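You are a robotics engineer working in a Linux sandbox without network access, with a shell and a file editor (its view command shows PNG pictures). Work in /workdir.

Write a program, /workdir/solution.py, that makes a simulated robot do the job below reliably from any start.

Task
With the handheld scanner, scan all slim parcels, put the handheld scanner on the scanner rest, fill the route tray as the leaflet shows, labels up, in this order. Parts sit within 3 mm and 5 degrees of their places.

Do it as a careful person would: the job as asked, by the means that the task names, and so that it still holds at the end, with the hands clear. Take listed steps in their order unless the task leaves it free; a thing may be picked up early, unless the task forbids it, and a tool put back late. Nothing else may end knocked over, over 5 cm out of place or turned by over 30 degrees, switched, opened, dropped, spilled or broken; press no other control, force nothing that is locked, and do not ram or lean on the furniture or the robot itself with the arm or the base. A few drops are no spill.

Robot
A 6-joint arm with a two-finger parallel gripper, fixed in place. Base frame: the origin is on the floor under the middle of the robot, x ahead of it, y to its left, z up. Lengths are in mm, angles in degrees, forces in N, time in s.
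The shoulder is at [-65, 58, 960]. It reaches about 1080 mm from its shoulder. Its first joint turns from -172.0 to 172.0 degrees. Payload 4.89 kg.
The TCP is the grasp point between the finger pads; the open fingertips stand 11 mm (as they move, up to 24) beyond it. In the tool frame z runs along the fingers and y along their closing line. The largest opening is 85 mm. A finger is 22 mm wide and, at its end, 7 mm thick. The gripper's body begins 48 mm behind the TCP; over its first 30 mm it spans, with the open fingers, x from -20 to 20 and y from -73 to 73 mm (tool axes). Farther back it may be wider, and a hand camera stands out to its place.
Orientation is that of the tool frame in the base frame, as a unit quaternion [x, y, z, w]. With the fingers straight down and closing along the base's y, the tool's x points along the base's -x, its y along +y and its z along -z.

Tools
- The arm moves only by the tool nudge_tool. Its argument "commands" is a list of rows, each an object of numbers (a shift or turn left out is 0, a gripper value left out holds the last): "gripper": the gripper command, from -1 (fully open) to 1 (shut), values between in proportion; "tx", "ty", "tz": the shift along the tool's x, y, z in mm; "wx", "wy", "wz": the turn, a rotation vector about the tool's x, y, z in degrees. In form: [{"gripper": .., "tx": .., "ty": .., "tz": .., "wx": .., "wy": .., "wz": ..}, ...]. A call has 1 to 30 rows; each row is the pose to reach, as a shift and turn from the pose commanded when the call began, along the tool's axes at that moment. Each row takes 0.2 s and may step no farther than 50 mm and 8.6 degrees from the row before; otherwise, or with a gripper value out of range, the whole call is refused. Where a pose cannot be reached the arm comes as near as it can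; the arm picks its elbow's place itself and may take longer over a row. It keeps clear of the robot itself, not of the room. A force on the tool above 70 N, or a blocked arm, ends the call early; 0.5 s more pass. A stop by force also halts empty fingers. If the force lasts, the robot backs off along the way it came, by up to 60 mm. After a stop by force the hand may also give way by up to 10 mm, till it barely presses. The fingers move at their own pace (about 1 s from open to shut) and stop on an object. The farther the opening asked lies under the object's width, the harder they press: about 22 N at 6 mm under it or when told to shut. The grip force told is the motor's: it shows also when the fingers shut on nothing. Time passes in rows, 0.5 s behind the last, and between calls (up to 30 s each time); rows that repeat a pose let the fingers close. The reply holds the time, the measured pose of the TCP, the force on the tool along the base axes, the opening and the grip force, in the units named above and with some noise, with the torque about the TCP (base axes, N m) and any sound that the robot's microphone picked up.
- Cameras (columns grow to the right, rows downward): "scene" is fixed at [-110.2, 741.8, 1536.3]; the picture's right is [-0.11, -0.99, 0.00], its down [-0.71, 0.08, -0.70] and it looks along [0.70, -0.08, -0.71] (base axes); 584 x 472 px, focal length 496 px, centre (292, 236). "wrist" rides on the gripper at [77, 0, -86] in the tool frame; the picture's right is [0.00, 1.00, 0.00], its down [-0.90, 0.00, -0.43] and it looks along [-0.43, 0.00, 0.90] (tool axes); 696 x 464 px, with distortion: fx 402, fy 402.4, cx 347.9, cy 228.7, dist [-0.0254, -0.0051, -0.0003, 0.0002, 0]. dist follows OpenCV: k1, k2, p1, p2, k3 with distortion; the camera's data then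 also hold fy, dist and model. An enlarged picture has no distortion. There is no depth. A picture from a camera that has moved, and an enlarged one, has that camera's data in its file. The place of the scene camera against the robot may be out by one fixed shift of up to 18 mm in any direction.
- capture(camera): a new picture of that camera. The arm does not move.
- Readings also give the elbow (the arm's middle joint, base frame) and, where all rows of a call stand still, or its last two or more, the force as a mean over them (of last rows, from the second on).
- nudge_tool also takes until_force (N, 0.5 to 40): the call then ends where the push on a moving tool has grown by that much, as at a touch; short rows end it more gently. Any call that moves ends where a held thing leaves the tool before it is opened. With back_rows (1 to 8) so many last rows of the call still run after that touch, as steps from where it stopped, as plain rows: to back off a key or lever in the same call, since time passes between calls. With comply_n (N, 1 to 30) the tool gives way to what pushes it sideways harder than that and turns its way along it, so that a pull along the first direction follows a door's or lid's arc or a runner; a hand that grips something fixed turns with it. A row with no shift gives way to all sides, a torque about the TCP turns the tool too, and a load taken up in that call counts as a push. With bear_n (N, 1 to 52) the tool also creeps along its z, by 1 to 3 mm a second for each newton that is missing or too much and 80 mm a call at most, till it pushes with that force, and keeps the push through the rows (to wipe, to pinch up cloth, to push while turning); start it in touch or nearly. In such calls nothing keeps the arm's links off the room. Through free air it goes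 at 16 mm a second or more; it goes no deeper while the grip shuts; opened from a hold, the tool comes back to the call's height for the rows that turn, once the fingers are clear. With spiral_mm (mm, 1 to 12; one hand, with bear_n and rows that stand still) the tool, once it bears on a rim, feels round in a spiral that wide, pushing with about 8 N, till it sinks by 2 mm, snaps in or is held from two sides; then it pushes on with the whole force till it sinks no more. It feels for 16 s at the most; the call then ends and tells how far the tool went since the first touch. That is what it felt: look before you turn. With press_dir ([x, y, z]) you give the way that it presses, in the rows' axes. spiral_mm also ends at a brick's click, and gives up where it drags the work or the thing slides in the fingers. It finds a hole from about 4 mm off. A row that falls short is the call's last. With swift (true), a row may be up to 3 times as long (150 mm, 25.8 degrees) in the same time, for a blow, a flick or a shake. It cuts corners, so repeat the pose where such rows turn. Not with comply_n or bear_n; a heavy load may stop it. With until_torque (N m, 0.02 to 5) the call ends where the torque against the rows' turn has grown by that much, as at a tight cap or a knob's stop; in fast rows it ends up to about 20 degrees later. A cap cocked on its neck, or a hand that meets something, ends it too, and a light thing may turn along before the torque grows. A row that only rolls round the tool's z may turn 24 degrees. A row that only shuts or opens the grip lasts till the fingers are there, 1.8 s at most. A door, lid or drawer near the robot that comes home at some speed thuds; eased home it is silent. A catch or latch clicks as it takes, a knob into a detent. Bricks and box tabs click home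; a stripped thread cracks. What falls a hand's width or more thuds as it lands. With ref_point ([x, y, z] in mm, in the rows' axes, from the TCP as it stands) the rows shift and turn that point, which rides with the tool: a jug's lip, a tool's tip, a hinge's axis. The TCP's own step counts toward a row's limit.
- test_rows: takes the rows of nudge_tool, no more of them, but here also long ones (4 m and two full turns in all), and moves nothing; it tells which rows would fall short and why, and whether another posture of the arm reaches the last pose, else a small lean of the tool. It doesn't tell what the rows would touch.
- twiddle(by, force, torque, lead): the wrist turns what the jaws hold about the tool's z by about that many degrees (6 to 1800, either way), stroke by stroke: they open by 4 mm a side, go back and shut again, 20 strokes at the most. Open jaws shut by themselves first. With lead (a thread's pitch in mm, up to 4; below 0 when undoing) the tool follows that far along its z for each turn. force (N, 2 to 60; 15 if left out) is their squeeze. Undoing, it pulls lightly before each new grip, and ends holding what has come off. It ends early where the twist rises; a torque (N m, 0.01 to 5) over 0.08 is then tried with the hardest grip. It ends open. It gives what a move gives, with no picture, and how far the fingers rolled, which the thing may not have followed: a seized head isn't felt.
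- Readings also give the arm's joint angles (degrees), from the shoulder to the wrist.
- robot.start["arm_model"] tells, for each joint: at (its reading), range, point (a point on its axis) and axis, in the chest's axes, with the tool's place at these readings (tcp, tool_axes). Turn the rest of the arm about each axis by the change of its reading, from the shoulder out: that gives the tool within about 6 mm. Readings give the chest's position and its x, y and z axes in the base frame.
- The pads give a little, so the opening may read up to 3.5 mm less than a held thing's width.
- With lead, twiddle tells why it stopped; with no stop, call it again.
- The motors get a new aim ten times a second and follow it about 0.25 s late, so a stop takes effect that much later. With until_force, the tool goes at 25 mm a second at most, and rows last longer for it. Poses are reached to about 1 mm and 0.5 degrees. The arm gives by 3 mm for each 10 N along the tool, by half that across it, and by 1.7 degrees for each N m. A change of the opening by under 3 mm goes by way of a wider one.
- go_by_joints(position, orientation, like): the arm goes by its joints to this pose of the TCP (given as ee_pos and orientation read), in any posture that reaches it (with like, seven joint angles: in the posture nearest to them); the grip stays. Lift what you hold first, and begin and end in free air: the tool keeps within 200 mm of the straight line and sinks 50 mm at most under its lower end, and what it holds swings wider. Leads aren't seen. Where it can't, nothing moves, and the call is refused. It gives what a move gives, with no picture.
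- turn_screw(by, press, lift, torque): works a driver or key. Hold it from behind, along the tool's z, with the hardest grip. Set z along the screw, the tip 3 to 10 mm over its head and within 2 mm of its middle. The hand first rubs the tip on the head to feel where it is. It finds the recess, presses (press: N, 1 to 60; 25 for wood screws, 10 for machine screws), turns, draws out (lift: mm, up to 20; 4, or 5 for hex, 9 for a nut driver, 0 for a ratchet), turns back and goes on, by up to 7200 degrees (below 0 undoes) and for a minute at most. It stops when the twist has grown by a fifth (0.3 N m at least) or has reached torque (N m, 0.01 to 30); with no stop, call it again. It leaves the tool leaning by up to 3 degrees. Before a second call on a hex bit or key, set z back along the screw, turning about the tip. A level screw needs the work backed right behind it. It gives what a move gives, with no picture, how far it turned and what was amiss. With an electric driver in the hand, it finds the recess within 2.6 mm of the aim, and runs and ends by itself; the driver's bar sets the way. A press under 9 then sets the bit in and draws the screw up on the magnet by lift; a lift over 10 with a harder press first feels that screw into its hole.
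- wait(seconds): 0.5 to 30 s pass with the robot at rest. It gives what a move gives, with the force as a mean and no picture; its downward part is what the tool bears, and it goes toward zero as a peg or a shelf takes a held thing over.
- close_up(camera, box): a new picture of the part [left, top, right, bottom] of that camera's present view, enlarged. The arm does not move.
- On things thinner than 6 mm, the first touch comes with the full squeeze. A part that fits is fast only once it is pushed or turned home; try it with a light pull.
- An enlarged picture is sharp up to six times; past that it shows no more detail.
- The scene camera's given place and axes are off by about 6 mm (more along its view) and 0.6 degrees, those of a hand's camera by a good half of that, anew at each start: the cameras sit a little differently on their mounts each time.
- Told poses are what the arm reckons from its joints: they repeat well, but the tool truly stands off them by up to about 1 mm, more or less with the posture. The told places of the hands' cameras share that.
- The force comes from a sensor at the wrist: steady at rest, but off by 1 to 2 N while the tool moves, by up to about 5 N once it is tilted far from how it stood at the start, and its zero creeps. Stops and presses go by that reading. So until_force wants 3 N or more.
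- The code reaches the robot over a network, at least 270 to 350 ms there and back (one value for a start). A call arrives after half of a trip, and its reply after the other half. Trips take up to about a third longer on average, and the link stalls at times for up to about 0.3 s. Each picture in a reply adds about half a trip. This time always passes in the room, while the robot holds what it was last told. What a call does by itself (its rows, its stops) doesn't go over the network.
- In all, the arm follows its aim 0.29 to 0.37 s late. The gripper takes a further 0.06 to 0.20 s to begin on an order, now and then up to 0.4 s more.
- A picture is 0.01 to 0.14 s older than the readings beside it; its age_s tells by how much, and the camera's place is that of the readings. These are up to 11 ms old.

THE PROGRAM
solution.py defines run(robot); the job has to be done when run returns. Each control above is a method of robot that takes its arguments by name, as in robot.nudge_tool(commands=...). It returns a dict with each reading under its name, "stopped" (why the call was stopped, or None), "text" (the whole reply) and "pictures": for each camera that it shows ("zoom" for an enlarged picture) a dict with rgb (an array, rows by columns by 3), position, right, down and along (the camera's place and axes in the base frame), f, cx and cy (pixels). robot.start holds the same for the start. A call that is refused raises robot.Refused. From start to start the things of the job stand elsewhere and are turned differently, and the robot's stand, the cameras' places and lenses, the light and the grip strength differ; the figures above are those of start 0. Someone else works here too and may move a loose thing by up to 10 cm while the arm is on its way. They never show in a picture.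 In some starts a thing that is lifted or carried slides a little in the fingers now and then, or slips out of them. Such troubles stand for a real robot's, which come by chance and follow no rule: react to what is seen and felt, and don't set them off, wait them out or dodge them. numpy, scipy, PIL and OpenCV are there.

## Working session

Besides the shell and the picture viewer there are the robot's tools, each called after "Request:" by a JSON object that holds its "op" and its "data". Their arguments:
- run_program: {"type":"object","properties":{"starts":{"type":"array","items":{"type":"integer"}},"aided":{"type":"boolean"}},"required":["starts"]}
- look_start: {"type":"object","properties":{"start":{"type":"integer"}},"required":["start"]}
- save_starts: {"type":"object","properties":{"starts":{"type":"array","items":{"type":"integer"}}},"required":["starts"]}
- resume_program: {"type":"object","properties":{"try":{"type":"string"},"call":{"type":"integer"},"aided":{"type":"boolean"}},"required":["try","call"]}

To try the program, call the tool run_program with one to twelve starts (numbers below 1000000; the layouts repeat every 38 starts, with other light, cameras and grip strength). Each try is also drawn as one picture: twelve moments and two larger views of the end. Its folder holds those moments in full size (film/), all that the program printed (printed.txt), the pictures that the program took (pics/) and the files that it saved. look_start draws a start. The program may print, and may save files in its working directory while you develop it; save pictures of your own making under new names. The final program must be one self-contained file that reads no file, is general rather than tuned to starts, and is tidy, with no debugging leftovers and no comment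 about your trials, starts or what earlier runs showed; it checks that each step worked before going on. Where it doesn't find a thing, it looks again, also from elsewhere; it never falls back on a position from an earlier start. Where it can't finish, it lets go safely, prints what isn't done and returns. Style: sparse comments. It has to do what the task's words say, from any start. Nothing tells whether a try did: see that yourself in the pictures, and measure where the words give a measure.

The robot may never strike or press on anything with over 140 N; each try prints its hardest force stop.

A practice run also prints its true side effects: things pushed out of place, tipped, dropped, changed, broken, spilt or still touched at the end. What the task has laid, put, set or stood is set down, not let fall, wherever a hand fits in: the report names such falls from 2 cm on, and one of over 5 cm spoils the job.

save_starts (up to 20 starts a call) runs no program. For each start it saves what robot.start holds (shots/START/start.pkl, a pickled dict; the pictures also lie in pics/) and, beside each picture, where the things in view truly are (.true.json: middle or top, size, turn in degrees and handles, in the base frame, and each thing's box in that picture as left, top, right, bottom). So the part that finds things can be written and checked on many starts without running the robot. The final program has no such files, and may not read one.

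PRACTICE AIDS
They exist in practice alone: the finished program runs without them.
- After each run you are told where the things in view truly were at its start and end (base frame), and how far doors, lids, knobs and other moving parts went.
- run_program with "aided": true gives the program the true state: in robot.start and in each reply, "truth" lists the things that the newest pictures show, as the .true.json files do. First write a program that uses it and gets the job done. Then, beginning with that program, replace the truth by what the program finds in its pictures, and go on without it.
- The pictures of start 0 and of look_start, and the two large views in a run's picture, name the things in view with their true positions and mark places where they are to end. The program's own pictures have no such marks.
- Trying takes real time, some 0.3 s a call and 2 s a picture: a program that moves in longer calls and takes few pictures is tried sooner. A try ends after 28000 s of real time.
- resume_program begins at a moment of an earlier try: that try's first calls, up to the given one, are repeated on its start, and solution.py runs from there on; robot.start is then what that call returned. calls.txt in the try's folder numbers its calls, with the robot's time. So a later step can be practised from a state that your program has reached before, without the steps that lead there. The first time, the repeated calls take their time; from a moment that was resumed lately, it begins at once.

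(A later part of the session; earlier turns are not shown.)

```bash
cd /workdir && cat src/10_base.py src/20_vision.py
```

```text
"""Scan the slim parcels, put the scanner back and fill the route tray as the leaflet shows."""
from collections import namedtuple
from contextlib import suppress
from functools import partial
from itertools import product

import cv2
import numpy as np
from scipy.ndimage import gaussian_filter1d
from scipy.optimize import least_squares
from scipy.spatial.transform import Rotation

# Millimetres and degrees. A part's frame lies in the middle of its top face with x along its length.
# The frames of tray and stand lie in the middle of their floors, x to the right and y to the back.
DESK = 750.0
TRAY_FLOOR, TRAY_DEPTH = DESK + 6, 30.0
BOARD_TOP = DESK + 8
TRAY, BOARD = (292.0, 232.0, 6.0), (270.0, 210.0, 8.0)
SCANNER, DIVIDER, CARD = (160.0, 76.0, 19.5), (137.0, 4.0, 30.0), (70.0, 2.5, 75.0)
REST, PARKING = (90.0, -17.0, 71.5, 90.0), (72.0, 0.0, 19.5, 97.0)
DIVIDER_RACK, CARD_RACK = [(-60.0, y) for y in (-80.0, -40.0, 0.0, 40.0)], (-60.0, 80.0)
SLOTS, POCKET = [(-72.0, 38.0), (-72.0, -38.0), (72.0, 38.0), (72.0, -38.0)], (0.0, 121.0)
POCKET_DEPTH = 25.0
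FULL_OPENING = 85.0

Kind = namedtuple("Kind", "size cell body tape")
PARCELS = {  # in the leaflet's order
    "K-37": Kind((122, 53, 62), (-72, -76), (64, 91, 65), (95, 71, 42)),
    "K-22": Kind((120, 52, 52), (-72, 0), (153, 154, 155), (138, 112, 58)),
    "K-14": Kind((124, 54, 58), (-72, 76), (118, 95, 63), (83, 60, 37)),
    "M-41": Kind((120, 53, 60), (72, -76), (43, 43, 47), (162, 97, 22)),
    "M-18": Kind((124, 52, 56), (72, 0), (115, 52, 45), (135, 108, 56)),
    "M-05": Kind((121, 54, 54), (72, 76), (145, 123, 46), (77, 58, 39)),
}
PAPER, BLUE, GREEN, WOOD = (178, 183, 195), (35, 62, 155), (125, 135, 105), (135, 105, 62)
SCREEN, YELLOW, BLACK, ORANGE = (65, 145, 230), (195, 160, 65), (25, 27, 32), (200, 85, 30)


class Trouble(Exception):
    """A step did not go as it should."""


def twist(v):
    """A shift and a rotation vector as a 4x4 pose."""
    pose = np.eye(4)
    pose[:3, :3] = Rotation.from_rotvec(v[3:], degrees=True).as_matrix()
    pose[:3, 3] = v[:3]
    return pose


def untwist(pose):
    return np.r_[pose[:3, 3], Rotation.from_matrix(pose[:3, :3]).as_rotvec(degrees=True)]


def frame(x=0.0, y=0.0, z=0.0, yaw=0.0):
    return twist([x, y, z, 0, 0, yaw])


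def pitch(angle):
    return twist([0, 0, 0, 0, angle, 0])


def roll(angle):
    return twist([0, 0, 0, angle, 0, 0])


def between(a, b):
    """Pose b in the frame of pose a."""
    return np.linalg.solve(a, b)


def blend(a, b, share):
    return a @ twist(untwist(between(a, b)) * share)


def apply(pose, points):
    return np.asarray(points, float) @ pose[:3, :3].T + pose[:3, 3]


def raised(pose, height):
    return frame(z=height) @ pose


def yaw_of(pose):
    return np.degrees(np.arctan2(-pose[0, 1], pose[1, 1]))


def near(a, b, distance, angle):
    v = untwist(between(a, b))
    return np.linalg.norm(v[:3]) <= distance and np.linalg.norm(v[3:]) <= angle


def corners(xs, ys, zs):
    return np.array(list(product(xs, ys, zs)), float)


def box_distance(points, pose, size):
    """Signed distance from a box that hangs below a pose."""
    local = apply(np.linalg.inv(pose), points) + (0, 0, size[2] / 2)
    excess = np.abs(local) - np.divide(size, 2)
    return np.linalg.norm(np.maximum(excess, 0), axis=-1) + np.minimum(excess.max(-1), 0)


def fingertip(opening):
    """How far the fingertips stand beyond the TCP."""
    return np.sqrt(57.15 ** 2 - (opening / 2 - 5.5) ** 2) - 32.6


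# ---------------------------------------------------------------- seeing

Edges = namedtuple("Edges", "points normals tangents contrast glossy")
Fit = namedtuple("Fit", "pose share count score")
FLAT, UPRIGHT, GRIPPED, FREE = [0, 1, 5], [0, 1, 2, 5], [0, 1, 2, 4, 5], [0, 1, 2, 3, 4, 5]  # axes that a fit may move
WIDE = (10.0, 5.0, 3.0, 1.5)  # how far edges are looked for, round by round, from a rough start


class View:
    """A picture and its camera. `mount` corrects the camera's told pose."""

    def __init__(self, picture, mount=np.eye(4)):
        self.rgb = np.asarray(picture["rgb"], np.float32)
        axes = np.column_stack([picture["right"], picture["down"], picture["along"]])
        self.told = np.eye(4)
        self.told[:3, :3] = Rotation.from_matrix(axes).as_matrix()
        self.told[:3, 3] = picture["position"]
        self.pose = self.told @ mount
        self.focal = np.array([picture["f"], picture.get("fy", picture["f"])], float)
        self.centre = np.array([picture["cx"], picture["cy"]], float) - 0.5
        self.distortion = np.asarray(picture.get("dist", np.zeros(5)), float)
        self.clear = np.zeros(self.rgb.shape[:2], np.uint8)
        self.clear[2:-2, 2:-2] = 1

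    def project(self, points, pose=None):
        pose = self.pose if pose is None else pose
        local = (points - pose[:3, 3]) @ pose[:3, :3]
        depth = np.maximum(local[..., 2], 1.0)
        x, y = local[..., 0] / depth, local[..., 1] / depth
        k1, k2, p1, p2, k3 = self.distortion
        r2 = np.minimum(x * x + y * y, 2.0)
        k = 1 + r2 * (k1 + r2 * (k2 + r2 * k3))
        bent = np.stack([x * k + 2 * p1 * x * y + p2 * (r2 + 2 * x * x),
                         y * k + 2 * p2 * x * y + p1 * (r2 + 2 * y * y)], -1)
        return np.clip(bent * self.focal + self.centre, -9999, 9999)

    def hide(self, points):
        """Marks what lies behind the convex hull of the points as not seen."""
        cv2.fillConvexPoly(self.clear, cv2.convexHull(self.project(points).round().astype(np.int32)), 0)

    def hide_hand(self, tool, opening):
        tip, half = fingertip(opening), opening / 2
        for side in (-1, 1):
            self.hide(apply(tool, corners((-13, 13), (side * (half - 1), side * (half + 10)), (tip - 40, tip + 2))))
            self.hide(apply(tool, corners((-16, 16), (side * (half + 5), side * (half + 15)), (tip - 45, tip - 8))))
            self.hide(apply(tool, corners((-21, 21), (side * (half - 1), side * (half + 32)), (-55, tip - 37))))

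    def sample(self, points, blur=0.0):
        """Colours at a 2-d array of points, and whether each is seen."""
        uv = self.project(points).astype(np.float32)
        rgb = cv2.GaussianBlur(self.rgb, (0, 0), blur) if blur > 0.4 else self.rgb
        return (cv2.remap(rgb, uv, None, cv2.INTER_CUBIC, borderMode=cv2.BORDER_REPLICATE),
                cv2.remap(self.clear, uv, None, cv2.INTER_NEAREST) > 0)

    def flat(self, pose, half_x, half_y, step):
        """The picture laid on the xy plane of a pose: columns along x, rows along y."""
        x, y = np.meshgrid(np.arange(-half_x, half_x + step / 2, step), np.arange(-half_y, half_y + step / 2, step))
        pixels = step * self.focal[0] / np.linalg.norm(pose[:3, 3] - self.pose[:3, 3])
        return self.sample(apply(pose, np.stack([x, y, 0 * x], -1)), 0.4 * pixels)


def tone(rgb):
    return np.log(np.maximum(rgb, 0) + 25.0).astype(np.float32)


def woodiness(rgb):
    shade = tone(rgb)
    return np.clip(shade[..., :1] - shade[..., 1:2], 0.0, 0.12)


def blueness(rgb):
    shade = tone(rgb)
    return shade[..., 2:] - shade[..., :1]


def whiteness(rgb):
    return tone(rgb).min(-1, keepdims=True)


def orangeness(rgb):
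    shade = tone(rgb)
    return np.clip(shade[..., :1] - shade[..., 1:2], 0.2, 0.6)


def paint(patches, step):
    """Draws (x, y, width, height, colour) patches; the first one sets the size."""
    half = [int(side / 2 / step) for side in patches[0][2:4]]
    x, y = np.meshgrid(*((np.arange((2 * n + 1) * 4) - (4 * n + 1.5)) * step / 4 for n in half))
    canvas = np.zeros(x.shape + (3,), np.float32) + np.float32(patches[0][4])
    for cx, cy, width, height, colour in patches[1:]:
        canvas[(abs(x - cx) <= width / 2) & (abs(y - cy) <= height / 2)] = colour
    return cv2.resize(canvas, None, fx=0.25, fy=0.25, interpolation=cv2.INTER_AREA)


def likeness(view, pose, patches, feature):
    """The correlation between a flat pattern and what the picture shows at a pose."""
    pattern = paint(patches, 2.0)
    rgb, seen = view.flat(pose, pattern.shape[1] - 1, pattern.shape[0] - 1, 2.0)
    if seen.sum() < 30:
        return 0.0
    a, b = (values - values.mean(0) for values in (feature(rgb)[seen], feature(pattern)[seen]))
    return np.sum(a * b) / (np.linalg.norm(a) * np.linalg.norm(b) + 1e-6)


def search(view, around, radius, turns, patches, step, feature=tone):
    """The best few matches of a flat pattern near a pose, as (score, pose)."""
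    pattern = feature(paint(patches, step))
    rows, columns, reach = pattern.shape[0] // 2, pattern.shape[1] // 2, round(radius / step)
    matches = []
    for turn in turns:
        pose = around @ frame(yaw=turn)
        rgb, seen = view.flat(pose, (columns + reach) * step, (rows + reach) * step, step)
        if seen.sum() < rows * columns:
            continue
        weight = cv2.GaussianBlur(seen.astype(np.float32), (0, 0), 4)[..., None] + 1e-3
        nearby = cv2.GaussianBlur(rgb * seen[..., None], (0, 0), 4) + 1e-3 * rgb[seen].mean(0)
        rgb[~seen] = (nearby / weight)[~seen]
        scores = np.nan_to_num(cv2.matchTemplate(feature(rgb), pattern, cv2.TM_CCOEFF_NORMED))
        scores[cv2.blur(seen.astype(np.float32), pattern.shape[1::-1])[rows:-rows, columns:-columns] < 0.55] = 0
        peaks = (scores == cv2.dilate(scores, np.ones((9, 9)))) & (scores > 0.25)
        matches += [(scores[row, column], pose, (column - reach) * step, (row - reach) * step)
                    for row, column in zip(*np.nonzero(peaks))]
    best = []
    for score, pose, x, y in sorted(matches, key=lambda match: -match[0])[:150]:
        pose = pose @ frame(x, y)
        if len(best) < 6 and not any(near(pose, other, 25, 40) for _, other in best):
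            best.append((score, pose))
    return best


def lettering(code):
    """A code in bold letters as the scanner shows it."""
    cells = []
    for letter in code:
        canvas = np.zeros((140, 140), np.uint8)
        cv2.putText(canvas, letter, (20, 110), cv2.FONT_HERSHEY_SIMPLEX, 3.5, 255, 14)
        x, y, width, height = cv2.boundingRect(canvas)
        glyph = canvas[y:y + height, x:x + width]
        if letter == "-":
            glyph = np.pad(glyph, ((3 * height, 3 * height // 2), (0, 0)))
        if letter == "1":
            glyph = np.pad(glyph, ((0, 0), (0, width // 2)))
            glyph[-14:] = 255
        ink, left, right = {"-": (12, 2, 1), "M": (32, 3, 3)}.get(letter, (30, 3, 0) if letter.isalpha() else (22, 2, 1))
        cells.append(np.pad(cv2.resize(glyph, (ink, 32), interpolation=cv2.INTER_AREA), ((3, 3), (left, right))))
    return np.float32(np.hstack(cells))


def read_code(band, codes):
    """Which of the codes stands in a picture of white text on blue, or None."""
    text = cv2.GaussianBlur(band[..., 0], (0, 0), 1.5)

    def score(code):
        letters = cv2.GaussianBlur(lettering(code), (0, 0), 2.0)
        return max(cv2.matchTemplate(text, cv2.resize(letters, None, fx=size, fy=size), cv2.TM_CCOEFF_NORMED).max()
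                   for size in (0.94, 0.97, 1.0, 1.03, 1.06))

    best = max(codes, key=score)
    return best if score(best) > 0.78 else None


def line(start, end, normal, inner, outer, spacing=3.0, glossy=False):
    """Sample points on an edge whose colour goes from inner to outer along the normal; glare may reverse a glossy one."""
    start, end = np.asarray(start, float), np.asarray(end, float)
    length = np.linalg.norm(end - start)
    count = max(3, int(length / spacing))
    contrast = np.subtract(inner, outer)
    common = (np.asarray(normal, float), (end - start) / length, contrast / np.linalg.norm(contrast), [glossy])
    return Edges(np.linspace(start, end, count), *(np.tile(field, (count, 1)) for field in common))


def join(parts):
    return Edges(*(np.concatenate(field) for field in zip(*parts)))


def outline(x, y, width, height, inner, outer, top=0.0, bottom=None, eye=None, spacing=3.0):
    """A rectangle's edges. With an eye it is the top of a box: the edges that face the eye are taken at its bottom, if any."""
    parts = []
    for nx, ny in ((1, 0), (-1, 0), (0, 1), (0, -1)):
        middle = np.array([x + nx * width / 2, y + ny * height / 2, top])
        if eye is not None and (eye - middle) @ (nx, ny, 0) > (2 if bottom is None else 0):
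            if bottom is None:
                continue
            middle[2] = bottom
        half = (height if nx else width) / 2
        along = np.array([ny, nx, 0]) * (half - min(2.5, half * 0.6))
        parts.append(line(middle - along, middle + along, (nx, ny, 0), inner, outer, spacing))
    return join(parts)


def find_edges(view, pose, edges, reach):
    """Looks for each edge point within reach (mm): (seen, found, pixels, normals in the picture)."""
    points, normals = apply(pose, edges.points), edges.normals @ pose[:3, :3].T
    pixels = view.project(points)
    along = view.project(points + edges.tangents @ pose[:3, :3].T) - pixels
    across = np.stack([along[:, 1], -along[:, 0]], 1)
    across /= np.linalg.norm(across, axis=1, keepdims=True) + 1e-9
    scale = np.abs(((view.project(points + normals) - pixels) * across).sum(1))
    step = 0.33 / np.maximum(scale, 0.05)
    count = int(np.clip(reach / np.median(step), 4, 150)) + 5
    offsets = np.arange(-count, count + 1) * step[:, None]
    rgb, seen = view.sample(points[:, None] + offsets[..., None] * normals[:, None])
    profile = np.einsum("ijk,ik->ij", rgb, edges.contrast)
    slope = -gaussian_filter1d(profile, 2.5, axis=1, order=1) * seen
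    slope, offsets = np.where(edges.glossy, np.abs(slope), slope)[:, 4:-4], offsets[:, 4:-4]
    peaks = (slope[:, 1:-1] >= slope[:, :-2]) & (slope[:, 1:-1] > slope[:, 2:])
    nearness = 1 - 0.5 * np.linspace(-1, 1, peaks.shape[1]) ** 2
    best = np.argmax(slope[:, 1:-1] * peaks * nearness, 1) + 1
    rows = np.arange(len(best))
    before, peak, after = (slope[rows, best + k] for k in (-1, 0, 1))
    shift = offsets[rows, best] + step * 0.5 * (before - after) / np.minimum(before - 2 * peak + after, -1e-6)
    seen = seen[:, count - 4:count + 5].all(1) & (scale > 0.15)
    found = seen & peaks[rows, best - 1] & (peak > 0.8)
    return seen, found, view.project(points + shift[:, None] * normals), across


def fit(view, pose, model, free=FLAT, reaches=(6.0, 3.0, 1.5)):
    """Moves a pose until the edges of model(eye) lie on the picture's."""
    first = pose
    for reach in reaches:
        edges = model(between(pose, view.pose)[:3, 3])
        seen, found, pixels, across = find_edges(view, pose, edges, reach)
        if found.sum() < 12:
            return Fit(pose, 0.0, 0, -np.inf)

        def moved(values, start=pose):
            v = np.zeros(6)
            v[free] = values
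            return start @ twist(v)

        def misses(values):
            shown = view.project(apply(moved(values), edges.points[found]))
            return np.r_[((shown - pixels[found]) * across[found]).sum(1), 0.05 * values]

        result = least_squares(misses, np.zeros(len(free)), loss="cauchy", f_scale=reach / 4, x_scale=1.0)
        pose = moved(result.x)
    per_mm = view.focal[0] / np.linalg.norm(pose[:3, 3] - view.pose[:3, 3])
    matched = edges.normals[found][np.abs(result.fun[:found.sum()]) < max(1.0, 0.55 * per_mm)]
    shares = np.square(matched).sum(0) / np.maximum(np.square(edges.normals[seen]).sum(0), 3)
    share = min(shares[axis] for axis in (0, 1) if axis in free)
    return Fit(pose, share * near(first, pose, 3 * reaches[0], 30), len(matched), 2 * len(matched) - seen.sum())


def calibrate(views, poses, start, edges):
    """The camera's true seat on the hand and the target's pose, from views of one level target."""
    values = np.zeros(9)
    for reach in (3.0, 1.5):
        sightings = [find_edges(view, pose, edges, reach) for view, pose in zip(views, poses)]

        def misses(v):
            points, mount = apply(start @ frame(v[6], v[7], 0, v[8]), edges.points), twist(v[:6])
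            return np.concatenate([((view.project(points[found], view.told @ mount) - pixels[found]) * across[found]).sum(1)
                                   for view, (_, found, pixels, across) in zip(views, sightings)] + [0.3 * v[3:6]])

        values = least_squares(misses, values, loss="soft_l1", f_scale=reach / 4).x
        poses = [start @ frame(values[6], values[7], 0, values[8])] * len(views)
        for view in views:
            view.pose = view.told @ twist(values[:6])
    return twist(values[:6]), poses[0]
```

```bash
cd /workdir && cat src/25_things.py
```

```text
# ---------------------------------------------------------------- the things

class Thing:
    """Something that the program finds, with its last known pose."""
    free = free_from_afar = UPRIGHT
    radius = 220.0  # of the search in one picture
    least = (0.45, 30)  # share (along each axis) and number of edge points that have to match
    spare, lift = 14.0, 50.0  # added opening of the fingers; height from which it is approached
    play, turns = (2.0, 2.0, 5.0), (0, 180)  # how far from its place it may sit, and which ways round
    descent, tries = [(5.0, 5.0)], [(0, 0)]  # (height, step) stages of lowering it; shifts to try where it catches
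    leans = [pitch(0), pitch(12), pitch(-12), roll(15), roll(-15)]  # tried where it does not seem to lie level

    def __init__(self, name, size):
        self.name, self.size, self.pose = name, size, None

    @property
    def opening(self):
        return min(self.size[1] + self.spare, FULL_OPENING)

    def edges(self, eye):
        raise NotImplementedError

    def candidates(self, view, around, radius):
        return []

    def confirm(self, view, pose):
        """The pose if the picture shows this very thing there, or None."""
        return pose

    def shift_to(self, pose):
        self.pose = pose

    def track(self, view, starts=None, free=None, reaches=(6.0, 3.0, 1.5)):
        """Takes the pose from the best fit to a picture; tells whether the thing was seen."""
        starts, free = [self.pose] if starts is None else starts, free or self.free
        fits = [fit(view, start, self.edges, free, reaches) for start in starts]
        if self.adopt(view, [result for result in fits if result.share > 0.7]):
            return True
        poor = [result.pose for result in fits if 0.1 < result.share <= 0.7 and free == UPRIGHT]
        askew = [fit(view, pose @ lean, self.edges, FREE, WIDE) for pose, lean in product(poor, self.leans)]
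        return self.adopt(view, fits + [result._replace(score=result.score - 20) for result in askew if result.share > 0.75])

    def adopt(self, view, fits):
        for pose, share, count, _ in sorted(fits, key=lambda result: -result.score):
            pose = self.confirm(view, pose) if share > self.least[0] and count >= self.least[1] else None
            if pose is not None:
                self.shift_to(pose)
                return True
        return False

    def find(self, view, arounds, free=None):
        starts = [pose for around in arounds for _, pose in self.candidates(view, around, self.radius)]
        return self.track(view, starts + [self.pose] * (self.pose is not None), free or self.free_from_afar, WIDE)

    def levels(self):
        """The heights at which its frame may lie: on the desk or a floor, on the tray's rim, on the parcels."""
        return [DESK + support + self.size[2] for support in (4, 36, 60)]

    def track_in_hand(self, view, pose):
        slid = [raised(pose, -down) @ pitch(angle) for down, angle in product((0, 5, 10), (0, -6, 6, -12, 12))]
        return self.track(view, slid, GRIPPED)

    def hover(self, grip):
        return self.pose @ frame(z=self.lift) @ grip

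    def ways_in(self, place):
        """The poses in which it may be let go on a place, the best first."""
        return [place @ frame(yaw=turn) for turn in self.turns]

    def sits_at(self, place, leeway=1.0):
        misses = (untwist(between(place @ frame(yaw=turn), self.pose)) for turn in self.turns)
        return any(np.linalg.norm(miss[:3] / self.play) <= leeway and np.linalg.norm(miss[3:]) <= 2.5 for miss in misses)

    def hull(self):
        length, width, height = self.size
        return corners((-length / 2 - 2, length / 2 + 2), (-width / 2 - 2, width / 2 + 2), (1, -height))


class Holder(Thing):
    """Tray or stand; what it holds goes along with it, hides some edges and adds its own."""
    free = free_from_afar = FLAT
    least = (0.35, 50)
    fixtures = []

    def __init__(self, name, size):
        super().__init__(name, size)
        self.parts = {}

    def shift_to(self, pose):
        self.pose = pose
        for part, place in self.parts.items():
            part.pose = pose @ place

    def solids(self, without=None):
        return self.fixtures + [(place, part.size) for part, place in self.parts.items() if part is not without]

    def with_parts(self, edges, eye):
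        groups = [(None, edges)]
        for part, place in self.parts.items():
            own = part.edges(apply(np.linalg.inv(place), eye))
            turn = place[:3, :3].T
            groups.append((part, Edges(apply(place, own.points), own.normals @ turn, own.tangents @ turn, *own[3:])))
        kept = []
        for part, group in groups:
            rays = eye - group.points
            rays /= np.linalg.norm(rays, axis=1, keepdims=True)
            path = group.points[:, None] + rays[:, None] * np.arange(4, 90, 5)[:, None]
            clear = np.ones(len(rays), bool)
            for place, size in self.solids(part):
                clear &= box_distance(path, place, size).min(1) > 1.5
            kept.append(Edges(*(field[clear] for field in group)))
        return join(kept)


class Tray(Holder):
    fixtures = ([(frame(x, 0, TRAY_DEPTH), (4, 232, TRAY_DEPTH)) for x in (-144, 0, 144)]
                + [(frame(0, y, TRAY_DEPTH), (292, 4, TRAY_DEPTH)) for y in (-114, 114)])
    pattern = ([(0, 0, 330, 280, GREEN), (0, 0, 296, 236, BLUE), (*POCKET, 78, 12, BLUE)]
               + [(*kind.cell, 70, 30, (130, 135, 145)) for kind in PARCELS.values()])

    def levels(self):
        return [TRAY_FLOOR]

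    def confirm(self, view, pose):
        return frame(*pose[:2, 3], TRAY_FLOOR, yaw_of(pose))

    @staticmethod
    def labels():
        return join([outline(*kind.cell, 70.3, 30.4, PAPER, BLUE) for kind in PARCELS.values()])

    def edges(self, eye):
        return join([self.with_parts(self.labels(), eye),
                     outline(0, 0, *TRAY[:2], BLUE, GREEN, TRAY_DEPTH - 0.5, -6, eye, 5)])

    @staticmethod
    def facing(view, pose):
        """The pose, turned so that the pocket lies at its back."""
        def pocket_seen(turn):
            rgb, seen = view.flat(pose @ frame(yaw=turn) @ frame(*POCKET, TRAY_DEPTH), 35, 3, 1.0)
            return np.mean((blueness(rgb)[..., 0] > 0.25) * seen + 0.5 * ~seen)

        return pose @ frame(yaw=max((0, 180), key=pocket_seen))

    def candidates(self, view, around, radius, turns=range(-45, 46, 5)):
        """Matches it at the height at which its contents make the plainest pattern."""
        loads = [(x + place[0, 3], place[1, 3], *rest) for part, place in self.parts.items() if isinstance(part, Parcel)
                 for x, _, *rest in part.pattern]
        height = 9 + 1.7 * len(loads)
        matches = search(view, raised(around, height), radius, turns, self.pattern + loads, 6)
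        return [(score, raised(pose, -height)) for score, pose in matches]


class Stand(Holder):
    fixtures = [(frame(90, -17, 52), (76, 100, 52))]
    pattern = [(0, 0, 310, 250, GREEN), (0, 0, 270, 210, WOOD), (100, -17, 90, 180, (130, 122, 85))]

    def levels(self):
        return [BOARD_TOP]

    def edges(self, eye):
        return self.with_parts(outline(0, 0, *BOARD[:2], (1, 0, 0), (0, 0.8, 0.2), 0, -8, eye), eye)

    def candidates(self, view, around, radius):
        return search(view, around, radius, range(-45, 46, 5), self.pattern, 5, woodiness)


class Scanner(Thing):
    least, turns = (0.62, 30), (0,)
    pattern = [(0, 0, 156, 76, BLACK), (2.6, 0, 103, 60, SCREEN), (36, 0, 8, 54, (160, 190, 235)),
               (-59, 0, 11, 24, YELLOW)]

    def edges(self, eye):
        return join([outline(2.6, 0, 102.6, 59.4, SCREEN, BLACK), outline(-59, 0, 11.3, 24, YELLOW, BLACK, 1.5)])

    def candidates(self, view, around, radius):
        return search(view, around, radius, range(-180, 180, 8), self.pattern, 4, blueness)

    def confirm(self, view, pose):
        screen, seen = view.flat(pose, 44, 26, 2.0)
        alike = all(likeness(view, pose, self.pattern, feature) > 0.55 for feature in (tone, blueness))
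        return pose if alike and seen.any() and np.median(blueness(screen[seen])) > 0.4 else None

    def shown_code(self, view):
        band, _ = view.flat(self.pose @ frame(-3, 14, 0, -90), 14.5, 7, 0.225)
        return read_code(band[::-1], PARCELS)


class Sheet(Thing):
    """A thin part that stands on its edge."""
    free_from_afar, radius, least = FLAT, 125.0, (0.4, 8)
    spare, lift, leans = 11.0, 45.0, []
    tries = [(0, 0), (1.2, 0), (-1.2, 0), (0, 0.9), (0, -0.9), (2.4, 0), (-2.4, 0)]

    def edges(self, eye):
        """The ends and the far side of its top; it is too thin for its width to tell its distance."""
        return outline(0, 0, *self.size[:2], self.contrast, (0, 0, 0), eye=eye + (0, np.copysign(5, eye[1]), 0))

    def candidates(self, view, around, radius):
        """Matches the far edge of its top, which looks the same however much of its face is seen."""
        away = around[:2, 3] - view.pose[:2, 3]
        turns = np.degrees(np.arctan2(-away[0], away[1])) - yaw_of(around) + np.arange(-90, 90, 2.5)
        pattern = [(0, 0, self.size[0] + 20, 9, BLUE), (0, -3, self.size[0], 4, self.colour)]
        matches = search(view, around, radius, turns, pattern, 1.5, self.feature)
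        matches = [(score, pose @ frame(y=-3)) for score, pose in matches if score > 0.75]
        return [(score, pose) for score, pose in matches if not self.runs_on(view, pose)]

    def stands_out(self, view, pose, half_length):
        """By how much a stretch of its top differs from what is seen behind it; nan if it is hidden."""
        side = np.sign(between(pose, view.pose)[1, 3]) or 1
        rgb, seen = view.flat(pose @ frame(y=-3 * side), half_length, 3, 3.0)
        contrast = side * (self.feature(rgb[-1]) - self.feature(rgb[0]))[seen[0] & seen[-1]]
        return np.median(contrast) if contrast.size else np.nan

    def runs_on(self, view, pose):
        half = self.size[0] / 2
        return any(self.stands_out(view, pose @ frame(x), 9) > self.stands_out(view, pose, half - 3) / 2
                   for x in (-half - 15, half + 15))

    def confirm(self, view, pose):
        """Checks that its top stands out, and keeps it facing as it did."""
        if self.stands_out(view, pose, self.size[0] / 2 - 3) < 0.1:
            return None
        return pose if pose[:3, 0] @ self.pose[:3, 0] > 0 else pose @ frame(yaw=180)

    def track_in_hand(self, view, pose):
        """Seen edge-on it shows only its sideways place; the opening tells that it is held."""
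        if not self.track(view, [pose], [1], (2.0, 1.5)):
            self.pose = pose
        return True


class Divider(Sheet):
    colour, contrast, feature = PAPER, (0.3, 0.3, 0.9), staticmethod(whiteness)
    lift, play = 60.0, (3.5, 3.0, 3.0)
    descent = [(TRAY_DEPTH + 4, 4.0), (TRAY_DEPTH - 10, 1.0)]


class Card(Sheet):
    colour, contrast, feature = ORANGE, (0.75, -0.6, -0.2), staticmethod(orangeness)
    play, turns = (3.5, 6.5, 4.0), (0,)
    descent = [(POCKET_DEPTH + 4, 4.0), (POCKET_DEPTH - 8, 1.0)]

    def ways_in(self, place):
        """Where the pocket is too far for an upright hand, the card goes in leaning and then slides home."""
        above_mouth = self.size[2] - POCKET_DEPTH + 4
        return [place @ frame(z=-above_mouth) @ roll(lean) @ frame(z=above_mouth) for lean in range(9)]


class Parcel(Thing):
    lift = 72.0
    print_marks = [(0, 11, 38, 9, (110, 112, 120)), (-14, -2.5, 17, 9, (95, 97, 105)), (21, -16, 18, 8, (115, 117, 125))]

    def __init__(self, code):
        self.code, self.kind = code, PARCELS[code]
        super().__init__(f"parcel {code}", self.kind.size)
        body, tape, reach = self.kind.body, self.kind.tape, self.size[0] / 2 - 3
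        lines = []
        for side in (-1, 1):
            lines.append(line((side * 33, -11, 0), (side * 33, 11, 0), (side, 0, 0), PAPER, tape, 1.5, True))
            for end in (-1, 1):
                lines += [line((end * 36, side * 13, 0), (end * reach, side * 13, 0), (0, side, 0), tape, body, 2, True),
                          line((end * 33, side * 15, 0), (end * 33, side * 22, 0), (end, 0, 0), PAPER, body, 1.5)]
        self.lines = join(lines)
        length, width, _ = self.size
        self.pattern = [(0, 0, length - 2, width - 1, body), (0, 0, length, 26, tape),
                        (0, 0, 66, 49, PAPER), (0, 0, 56, 40, (150, 154, 165))]

    def edges(self, eye):
        """On a white box the label's sides hardly show, so the box's own outline stands in for them."""
        if min(self.kind.body) > 120:
            return join([self.lines, outline(0, 0, self.size[0] - 0.7, self.size[1] - 0.7, PAPER, BLACK, eye=eye)])
        return join([self.lines] + [line((-30, side * 24.5, 0), (30, side * 24.5, 0), (0, side, 0), PAPER, self.kind.body)
                                    for side in (-1, 1)])

    def candidates(self, view, around, radius):
        return search(view, around, radius, range(-88, 89, 8), self.pattern, 4)

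    def confirm(self, view, pose):
        """Checks the colours and turns the frame so that the label's print stands upright."""
        rgb, seen = view.flat(pose, 56, 23, 1.0)
        x, y = np.meshgrid(np.abs(np.arange(-56, 57)), np.abs(np.arange(-23, 24)))
        areas = [seen & area for area in (x < 31, (x > 37) & (y > 15), (x > 37) & (y < 11))]
        if min(area.sum() for area in areas) < 40:
            return None
        paper = np.percentile(rgb[areas[0]], 85, axis=0)
        colours = tone(np.array([np.median(rgb[areas[1]], 0), np.percentile(rgb[areas[2]], 25, 0)]) * PAPER / paper)

        def misfit(code):
            difference = colours - tone(np.array([PARCELS[code].body, PARCELS[code].tape]))
            return difference[0].var() + 0.05 * difference[0].mean() ** 2 + min(0.3 * difference[1].var(), 0.015)

        if min(PARCELS, key=misfit) != self.code or misfit(self.code) > 0.03:
            return None
        marks = paint([(0, 0, 112, 46, PAPER)] + self.print_marks, 1.0)[..., 1]
        green = rgb[..., 1][areas[0]]
        upright = (marks - marks[::-1, ::-1])[areas[0]] @ (green - green.mean()) >= 0
        return pose if upright else pose @ frame(yaw=180)
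```

```bash
cd /workdir && cat src/30_arm.py
```

```text
# ---------------------------------------------------------------- the arm

DOWN = pitch(180)
ARM_ROOT = np.array([60.0, 0.0, 960.0])


def posture(tool):
    """The arm's stretch and the angles of its first and last joint for a pose of the tool."""
    wrist = tool[:3, 3] - 242 * tool[:3, 2] - ARM_ROOT
    first = np.arctan2(wrist[1], wrist[0]) - np.arcsin(min(1.0, 134 / np.hypot(*wrist[:2])))
    ahead = np.array([np.cos(first), np.sin(first), 0])
    link = np.cross(tool[:3, 2], (-ahead[1], ahead[0], 0))
    link /= np.linalg.norm(link)
    end = wrist - 100 * link
    last = np.arctan2(tool[:3, 1] @ link, -tool[:3, 0] @ link)
    return np.hypot(end @ ahead, end[2]), np.degrees(first), np.degrees(last)


def reachable(tool):
    stretch, _, last = posture(tool)
    return stretch <= 813 and abs(last) <= 171


def drawn_in(tool):
    """The pose, brought towards the robot until it lies well within reach."""
    outward = tool[:2, 3] - ARM_ROOT[:2]
    for _ in range(100):
        if posture(tool)[0] <= 800:
            break
        tool = frame(*(-5 * outward / np.linalg.norm(outward))) @ tool
    return tool


def swing(start, goal):
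    """Waypoints between two poses that turn the last joint within its range."""
    yaws = []
    for pose in (start, goal):
        _, first, last = posture(pose)
        yaws.append(yaw_of(pose) + 360 * round((first - last - yaw_of(pose)) / 360))
    leans = [frame(yaw=-yaw) @ frame(*-pose[:3, 3]) @ pose for yaw, pose in zip(yaws, (start, goal))]
    count = 2 + int(abs(yaws[1] - yaws[0]) / 30)
    return [drawn_in(frame(*(start[:3, 3] + (goal[:3, 3] - start[:3, 3]) * share), yaws[0] + (yaws[1] - yaws[0]) * share)
                     @ blend(*leans, share)) for share in np.linspace(0, 1, count + 1)]


def hand_points(opening):
    """Points on the outside of fingers, gripper body and camera, in the tool frame."""
    half, tip = opening / 2, fingertip(opening)
    profile = np.array([(11, half + 7, tip), (11, half + 8, tip - 12), (8, half + 14, tip - 20), (8, half + 23, tip - 37),
                        (14, half + 33, tip - 49), (20, max(64, half + 33), -66)])
    flank = np.concatenate([np.linspace(a, b, 4) for a, b in zip(profile, profile[1:])])
    return np.concatenate([flank * (x, y, 1) for x in (-1, 0, 1) for y in (-1, 1)]
                          + [corners((-60, -40), (-30, -15, 0, 15, 30), (-60,)),
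                             corners((62, 95), (-25, 0, 25), (-75,)), corners((-20, 20), (-15, 0, 15), (-48,))])


class Arm:
    def __init__(self, robot):
        self.robot = robot
        self.mount = np.eye(4)
        self.take(robot.start)
        self.aim = self.pose
        self.tool_from_camera = between(View(robot.start["pictures"]["wrist"]).told, self.pose)

    def take(self, reply):
        self.pose = np.eye(4)
        self.pose[:3, :3] = Rotation.from_quat(reply["orientation"]).as_matrix()
        self.pose[:3, 3] = reply["ee_pos"]
        self.opening, self.stopped = reply["width"], reply["stopped"]

    def follow(self, goals, step, **options):
        """Goes through the poses; tells whether it came to the last without a stop."""
        poses, start = [], self.aim
        for goal in goals:
            turn = np.linalg.norm(untwist(between(start, goal))[3:])
            count = int(np.ceil(max(np.linalg.norm(goal[:3, 3] - start[:3, 3]) / step, turn / 7, 1e-3)))
            poses += [blend(start, goal, (k + 1) / count) for k in range(count)]
            start = goal
        for first in range(0, len(poses), 20):
            part = poses[first:first + 20]
            rows = [dict(zip(("tx", "ty", "tz", "wx", "wy", "wz"), untwist(between(self.aim, pose)).tolist()))
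                    for pose in part + [part[-1]]]
            self.take(self.robot.nudge_tool(commands=rows, **options))
            if self.stopped or not near(self.pose, part[-1], 15, 3):
                self.aim = self.pose
                return False
            self.aim = blend(part[-1], self.pose, 0.35)  # works off the servos' offset without chasing their scatter
        return True

    def move(self, *goals, step=30.0):
        if not self.follow(goals, step):
            raise Trouble(f"the arm stopped short ({self.stopped or 'out of reach'})")

    def settle(self, goal):
        for _ in range(3):
            if not near(self.pose, goal, 0.5, 0.25):
                self.move(goal, step=10)

    def feel(self, goal, step, force=4.0):
        """Goes towards a pose until it touches; tells how far it stayed from it."""
        self.follow([goal], step, until_force=force)
        return np.linalg.norm(self.pose[:3, 3] - goal[:3, 3])

    def grip(self, opening):
        command = float(np.clip(1 - 2 * opening / FULL_OPENING, -1, 1))
        self.take(self.robot.nudge_tool(commands=[{"gripper": command}]))
        if self.stopped:
            self.aim = self.pose

    def view(self):
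        view = View(self.robot.capture(camera="wrist")["pictures"]["wrist"], self.mount)
        self.pose = view.told @ self.tool_from_camera
        view.hide_hand(self.pose, self.opening)
        return view
```

```bash
cd /workdir && cat src/40_job.py
```

```text
# ---------------------------------------------------------------- the job

Task = namedtuple("Task", "thing grips place")
CRUISE = DESK + 92
ATTEMPTS = 8


class Place(namedtuple("Place", "holder local")):
    """A pose that goes along with a holder or, without one, is fixed."""

    @property
    def pose(self):
        return self.holder.pose @ self.local if self.holder else self.local


def make_grip(thing, depth, offset=0.0, tilt=0.0, side=0.0, askew=0.0):
    """The tool in a thing's frame: fingertips `depth` below the top and `offset` from the middle,
    the hand tilted along the length or askew across it."""
    tip = frame(offset, 0, 11 * np.sin(np.radians(tilt)) - depth)
    return tip @ roll(askew) @ frame(yaw=side) @ DOWN @ pitch(tilt) @ frame(z=-fingertip(thing.size[1]))


def grips_for(thing, depths, offsets, tilts, askews=(0,)):
    """All these grips from both sides, the plainest first."""
    options = sorted(product(depths, offsets, tilts, (0, 180), askews), key=lambda o: (
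        (depths[0] - o[0]) / 3 + abs(o[1]) / 10 + abs(o[2] - tilts[0]) / 12 + abs(o[4]) / 2.5))
    return [make_grip(thing, *option) for option in options]


class Job:
    def __init__(self, robot):
        self.robot, self.arm = robot, Arm(robot)
        self.tray, self.stand = Tray("route tray", TRAY), Stand("stand", BOARD)
        self.scanner = Scanner("scanner", SCANNER)
        self.dividers = [Divider(f"divider {n + 1}", DIVIDER) for n in range(len(SLOTS))]
        self.card = Card("route card", CARD)
        self.parcels = [Parcel(code) for code in PARCELS]
        self.stand.parts = {divider: frame(*spot, DIVIDER[2] + 0.7) for divider, spot in zip(self.dividers, DIVIDER_RACK)}
        self.stand.parts[self.card] = frame(*CARD_RACK, CARD[2] + 0.7)
        self.load = self.held = self.origin = self.way = None
        self.scanned = set()

    # -------- getting about

    def travel(self, goal, opening=None):
        """Goes high enough and by way of the tray's middle line, away from what stands at the back.
        The fingers take their opening up there, clear of everything."""
        arm, above, ends = self.arm, [], []
        if near(arm.pose, goal, 30, 10) and (opening is None or abs(opening - arm.opening) < 3):
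            return arm.move(goal)
        hanging = hand_points(min(arm.opening, opening or FULL_OPENING))
        if self.load:
            hanging = np.vstack([hanging, apply(self.held, self.load.hull())])
        for pose in (arm.pose, goal):
            behind = max(0.0, between(self.tray.pose, pose)[1, 3])
            rise = max(0.0, CRUISE - apply(pose, hanging)[:, 2].min())
            above.append(raised(pose, rise))
            ends.append(frame(*(-behind * self.tray.pose[:2, 1])) @ above[-1])
        path = [drawn_in(above[0]), *swing(*ends), drawn_in(above[1])]
        if behind > 135:
            arm.move(*path[:-1])
            if arm.feel(path[-1], 5.0, 6.0) > 3:
                arm.move(path[-2], step=10)
                raise Trouble("the way is blocked")
            path = path[-1:]
        arm.move(*path, *[goal] * int(rise < 4))
        if opening is not None:
            arm.grip(opening)
        if rise >= 4 and arm.feel(goal, 5.0, 8.0) > 3:
            self.check_stop()
            arm.move(path[-1], step=10)
            raise Trouble("the way down is blocked")

    def tool_for(self, pose):
        return pose @ np.linalg.inv(self.held)

    def view_over(self, spot, height=340.0):
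        """A wide view of the desk round a point given in the tray's frame."""
        goal = self.tray.pose @ frame(spot[0], spot[1] - height / 4, height, 90) @ DOWN
        self.travel(drawn_in(goal))
        view = self.arm.view()
        if self.load:
            view.hide(apply(self.arm.pose @ self.held, self.load.hull()))
        return view

    # -------- finding

    def holder_of(self, thing):
        return next((holder for holder in (self.tray, self.stand) if thing in holder.parts), None)

    def file(self, thing):
        """Notes in which holder a thing lies, if in any."""
        for holder in (self.tray, self.stand):
            holder.parts.pop(thing, None)
            if holder.pose is not None and np.all(np.abs(between(holder.pose, thing.pose)[:2, 3]) < (140, 128)):
                holder.parts[thing] = between(holder.pose, thing.pose)

    def spot_in(self, view, thing, spot):
        """Looks for a thing in a picture, round a point given in the tray's frame."""
        if isinstance(thing, Sheet):
            for other in (self.card, *self.dividers):
                if other is not thing:
                    view.hide(apply(other.pose, other.hull()))
        found = thing.find(view, [self.tray.pose @ frame(*spot, level - TRAY_FLOOR) for level in thing.levels()])
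        if found and not isinstance(thing, Holder):
            self.file(thing)
        return found

    def locate(self, thing, hint=None):
        """Looks for a thing where it was last seen or is to be expected, then all over the desk."""
        holder = self.holder_of(thing)
        if holder:
            self.locate(holder)
            del holder.parts[thing]
        x, y = between(self.tray.pose, thing.pose)[:2, 3] if hint is None else hint
        spots = sorted(product(range(-450, 451, 150), (-80, 35)), key=lambda spot: np.hypot(spot[0] - x, spot[1] - y))
        for spot in [(x, min(y, 35))] + spots:
            view = self.view_over(spot)
            if self.spot_in(view, thing, spot):
                if isinstance(thing, Parcel):
                    self.update_parcels(view, spot, thing)
                return view
        raise Trouble(f"the {thing.name} was not found")

    def update_parcels(self, view, spot, found):
        for parcel in self.parcels:
            if parcel is not found and not self.holder_of(parcel) and (parcel.pose is None or not parcel.track(view)):
                self.spot_in(view, parcel, spot)

    def find_tray(self):
        for _ in range(3):
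            scene = View(self.robot.capture(camera="scene")["pictures"]["scene"])
            for _, pose in self.tray.candidates(scene, frame(550, 350, TRAY_FLOOR), 600, range(0, 180, 6))[:3]:
                outward = pose[:2, 3] - ARM_ROOT[:2]
                if not 350 < np.linalg.norm(outward) < 1000:
                    continue
                self.tray.pose = pose if outward @ pose[:2, 1] > 0 else pose @ frame(yaw=180)
                view = self.view_over((0, 0), 390)
                if self.tray.find(view, [self.tray.pose], FREE):
                    self.tray.pose = self.tray.facing(view, self.tray.pose)
                    return
        raise Trouble("the route tray was not found")

    def calibrate_camera(self):
        """Finds the tray and, from four views of it, how the camera really sits on the hand."""
        for _ in range(3):
            self.find_tray()
            views, poses = [], []
            for turn, x, height in ((-140, -40, 190), (-50, 40, 110), (50, -40, 190), (140, 40, 110)):
                above = self.tray.pose @ frame(x, -20, height) @ DOWN
                self.travel(drawn_in(frame(*above[:3, 3], posture(above)[1] + turn) @ DOWN))
                views.append(self.arm.view())
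                start = next((pose for _, pose in self.tray.candidates(views[-1], self.tray.pose, 30)), self.tray.pose)
                poses.append(fit(views[-1], start, self.tray.edges, FREE, (10.0, 5.0, 3.0)).pose)
            mount, pose = calibrate(views, poses, self.tray.pose, self.tray.labels())
            checks = [fit(view, pose, self.tray.edges) for view in views]
            if all(check.share > 0.6 and near(check.pose, pose, 1.5, 0.5) for check in checks):
                self.arm.mount, self.tray.pose = mount, pose
                return
        raise Trouble("the hand camera could not be calibrated")

    def survey(self):
        self.calibrate_camera()
        for parcel in self.parcels:
            if parcel.pose is None:
                self.locate(parcel, (-330, 0))
        view = self.locate(self.stand, (350, -30))
        rest = (between(self.tray.pose, self.stand.pose) @ frame(*REST))[:2, 3]
        if not self.spot_in(view, self.scanner, rest):
            self.locate(self.scanner, rest)

    # -------- taking and setting down

    def solids(self, without):
        things, holders = [self.scanner, self.card, *self.dividers, *self.parcels], (self.tray, self.stand)
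        return ([(thing.pose, thing.size) for thing in things if thing is not without]
                + [(raised(holder.pose, -1), holder.size) for holder in holders] + [(frame(z=DESK - 1), (9999, 9999, 99))]
                + [(holder.pose @ place, size) for holder in holders for place, size in holder.fixtures])

    def choose(self, thing, grips, place):
        """The first grip and way in that the arm reaches with the hand clear of the other things."""
        hand, solids = hand_points(thing.opening), self.solids(thing)
        for margin, way, grip in product((2.5, 0.0), thing.ways_in(place.local), grips):
            tools = (thing.pose @ grip, place.holder.pose @ way @ grip)
            if all(map(reachable, [thing.hover(grip), *tools, *(raised(tool, thing.lift) for tool in tools)])):
                points = np.vstack([apply(tool, hand) for tool in tools])
                if all(box_distance(points, *solid).min() > margin for solid in solids):
                    return grip, way
        raise Trouble("no grip is within reach")

    def look_at(self, thing):
        """Measures a thing near the hand, and the holder that it lies in."""
        view, holder = self.arm.view(), self.holder_of(thing)
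        if holder:
            holder.track(view)
        if not thing.track(view):
            return False
        self.file(thing)
        return True

    def approach(self, thing, grips, place):
        """Brings the open hand over a thing, ready for a grip that suits the place."""
        for _ in range(3):
            planned = thing.pose
            grip, self.way = self.choose(thing, grips, place)
            self.travel(thing.hover(grip), thing.opening)
            if not self.look_at(thing):
                self.locate(thing)
            elif near(planned, thing.pose, 10, 5):
                return grip
        raise Trouble("it is not where it was seen")

    def take(self, thing, grip):
        arm, seen = self.arm, thing.pose
        goal, hover = seen @ grip, thing.hover(grip)
        arm.settle(hover)
        if arm.feel(goal, 5.0, 5.0) > 2.5 or not thing.track(arm.view(), free=FLAT) or not near(seen, thing.pose, 2.5, 3):
            arm.move(hover)
            raise Trouble("the fingers did not get round it")
        along, _, up = between(arm.pose @ np.linalg.inv(grip), seen)[:3, 3]
        arm.grip(0)
        source = self.holder_of(thing)
        self.origin = Place(source, source.parts.pop(thing)) if source else Place(None, seen)
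        self.load, self.held = thing, np.linalg.inv(grip) @ frame(along, 0, up)
        arm.move(raised(arm.aim, 6), raised(goal, thing.lift), step=12)
        self.check_hold()

    def holds(self):
        return self.arm.opening > max(1.2, self.load.size[1] - 6)

    def check_hold(self):
        """Measures how the load sits in the fingers; returns the view of what lies round it."""
        arm, thing = self.arm, self.load
        view = arm.view()
        if not self.holds() or not thing.track_in_hand(view, arm.pose @ self.held):
            raise Trouble("it has slipped")
        self.held = between(arm.pose, thing.pose)
        view.hide(apply(thing.pose, thing.hull()))
        return view

    def carry_over(self, place):
        """Brings the load over a place, checking on both."""
        def hover():
            return raised(self.tool_for(place.pose), self.load.lift)

        for _ in range(4):
            self.travel(hover())
            if not place.holder.track(self.check_hold()):
                self.locate(place.holder)
            elif near(self.arm.pose, hover(), 15, 5):
                return
        raise Trouble(f"the {place.holder.name} is not where it was seen")

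    def lower(self, target):
        """Brings the load down to just over a pose without a touch; returns the pose that let it in."""
        arm, thing = self.arm, self.load
        hover = raised(self.tool_for(target), thing.lift)
        arm.settle(hover)
        for shift in thing.tries:
            aim = target @ frame(*shift)
            if all(arm.feel(self.tool_for(aim @ frame(z=height)), step) <= 2.5 for height, step in thing.descent):
                return aim
            self.check_stop()
            arm.move(raised(arm.pose, 12), step=6)
        arm.move(hover, step=10)
        raise Trouble("it met something on the way down")

    def set_down(self, target):
        """Lowers the load until it rests, and lets go."""
        arm, thing = self.arm, self.load
        hover, below = raised(self.tool_for(target), thing.lift), self.tool_for(target @ frame(z=-30))
        if arm.feel(below, 2.0, 6.0) > 31.5:
            self.check_stop()
            arm.feel(below, 2.0, 10.0)
        arm.grip(thing.opening)
        self.load, thing.pose = None, target
        arm.move(raised(arm.aim, 20), hover, step=15)

    def check_stop(self):
        if "left the tool" in (self.arm.stopped or ""):
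            raise Trouble("it has slipped out")

    def deliver(self, place):
        thing, way = self.load, Place(place.holder, self.way)
        self.carry_over(way)
        self.set_down(self.lower(way.pose))
        thing.pose = place.holder.pose @ frame(*place.local[:3, 3], yaw_of(self.way))
        self.file(thing)
        if not self.look_at(thing):
            raise Trouble("it is not seen in its place")

    def put_back(self):
        """Sets the load down where it was taken from, however it hangs in the fingers."""
        thing, origin = self.load, self.origin
        hover = raised(self.tool_for(origin.pose), thing.lift)
        self.travel(hover)
        self.arm.settle(hover)
        self.set_down(origin.pose)
        self.file(thing)

    def recover(self, thing):
        """After a hitch: goes on with a load that is seen in the fingers, or else looks for the thing anew."""
        arm = self.arm
        if self.load:
            arm.grip(0)
            if not self.holds():
                thing.pose, self.load = arm.pose @ self.held, None
                arm.grip(FULL_OPENING)
            elif isinstance(thing, Sheet) or not thing.track_in_hand(arm.view(), arm.pose @ self.held):
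                self.put_back()
            else:
                self.held = between(arm.pose, thing.pose)
                return
        self.locate(thing)

    def persist(self, thing, attempt, failure):
        """Repeats an attempt until it tells of success."""
        hitch = False
        for _ in range(ATTEMPTS):
            try:
                if hitch:
                    self.recover(thing)
                hitch = False
                if attempt():
                    return
            except Trouble as trouble:
                print(f"{thing.name}: {trouble}")
                hitch = True
        raise Trouble(failure)

    def put(self, thing, grips, place):
        def attempt():
            if not self.load:
                grip = self.approach(thing, grips, place)
                if thing.sits_at(place.pose):
                    return True
                self.take(thing, grip)
            self.deliver(place)
            return thing.sits_at(place.pose)

        self.persist(thing, attempt, f"the {thing.name} could not be put in its place")

    def arrange(self, tasks):
        for task in tasks:
            self.put(*task)
        self.inspect(tasks)

    def inspect(self, tasks):
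        """Looks from above whether the things of one holder are still in their places, and mends what is not."""
        view = self.locate(tasks[0].place.holder)
        amiss = [task for task in tasks if not (task.thing.track(view, free=FLAT)
                                                and task.thing.sits_at(task.place.pose, 2.0))]
        for task in amiss:
            self.put(*task)

    def stand_clear(self):
        """Sets down whatever is held and raises the hand."""
        arm = self.arm
        if self.load and self.holds():
            with suppress(Trouble):
                self.put_back()
        if self.load and self.holds():
            arm.feel(raised(arm.pose, DESK - arm.pose[2, 3]), 5.0, 6.0)
            arm.grip(self.load.opening)
        arm.follow([drawn_in(raised(arm.pose, max(0.0, CRUISE + 150 - arm.pose[2, 3])))], 20.0)

    # -------- the steps

    def scanner_task(self, holder, local):
        return Task(self.scanner, grips_for(self.scanner, (17, 12), (-14, -30, -46), (0, 15, 30)), Place(holder, frame(*local)))

    def aim_at(self, parcel):
        """Brings the beam down on a label, flat at first so that it reads no other; returns the code read."""
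        label, along_row = parcel.pose[:3, 3], yaw_of(self.tray.pose) + 180
        for (slope, distance), turn in product(((52, 120), (47, 160), (43, 200), (41, 250)), (0, -30, -55, -75)):
            poses = [frame(*label, along_row + turn) @ pitch(angle) @ frame(-distance - SCANNER[0] / 2, 0, 9)
                     for angle in np.linspace(20, slope, 4)]
            if all(reachable(self.tool_for(pose)) for pose in poses):
                self.travel(self.tool_for(poses[0]))
                self.arm.move(*map(self.tool_for, poses[1:]), step=20)
                view = self.arm.view()
                self.scanner.track(view, [self.arm.pose @ self.held], GRIPPED)
                return self.scanner.shown_code(view)
        raise Trouble("its label is out of reach")

    def scan(self, parcel):
        """The side keys give one read for each grip. The scanner is regripped in the empty tray,
        whose wall keeps the beam off the labels of other parcels."""
        scanner, _, parking = task = self.scanner_task(self.tray, PARKING)
        if self.load or not near(parking.pose, scanner.pose, 8, 5):
            self.put(*task)
        if parcel.code not in self.scanned:
            self.take(scanner, self.approach(scanner, [make_grip(scanner, 17, 18.5, 35, 180)], parking))
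            self.scanned.add(self.aim_at(parcel))
            self.deliver(parking)
        if parcel.code not in self.scanned:
            self.locate(parcel)
        return parcel.code in self.scanned

    def scan_parcels(self):
        for parcel in self.parcels:
            self.persist(self.scanner, partial(self.scan, parcel), f"the {parcel.name} could not be scanned")

    def return_scanner(self):
        self.put(*self.scanner_task(self.stand, REST))

    def insert_dividers(self):
        self.arrange([Task(divider, grips_for(divider, (24, 17, 10), (0, 18, 37), (20, 35)),
                           Place(self.tray, frame(*slot, DIVIDER[2]))) for divider, slot in zip(self.dividers, SLOTS)])

    def insert_card(self):
        pocket = Place(self.tray, frame(*POCKET, TRAY_DEPTH - POCKET_DEPTH + CARD[2]))
        self.put(self.card, grips_for(self.card, (38, 22), (0,), (20, 35)), pocket)

    def place_parcels(self):
        tasks = []
        for parcel in self.parcels:
            depth = min(24, parcel.size[2] - TRAY_DEPTH - 4)
            grips = grips_for(parcel, (depth, depth - 4), (0, -12, 12, -24, 24), (0, 12, 24, 35), (0, -4, 4, -8, 8, -12, 12))
            tasks.append(Task(parcel, grips, Place(self.tray, frame(*parcel.kind.cell, parcel.size[2]))))
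        self.arrange(tasks)

    def check_scanner(self):
        self.inspect([self.scanner_task(self.stand, REST)])


def run(robot):
    job = Job(robot)
    steps = [("find the things", job.survey), ("scan the parcels", job.scan_parcels),
             ("put the scanner on its rest", job.return_scanner), ("insert the dividers", job.insert_dividers),
             ("insert the route card", job.insert_card), ("put the parcels in the tray", job.place_parcels),
             ("check that the scanner is still on its rest", job.check_scanner)]
    for number, (_, step) in enumerate(steps):
        try:
            step()
        except (Trouble, robot.Refused) as trouble:
            print(f"Stopped: {trouble}. Not done: " + "; ".join(name for name, _ in steps[number:]) + ".")
            break
    job.stand_clear()
```

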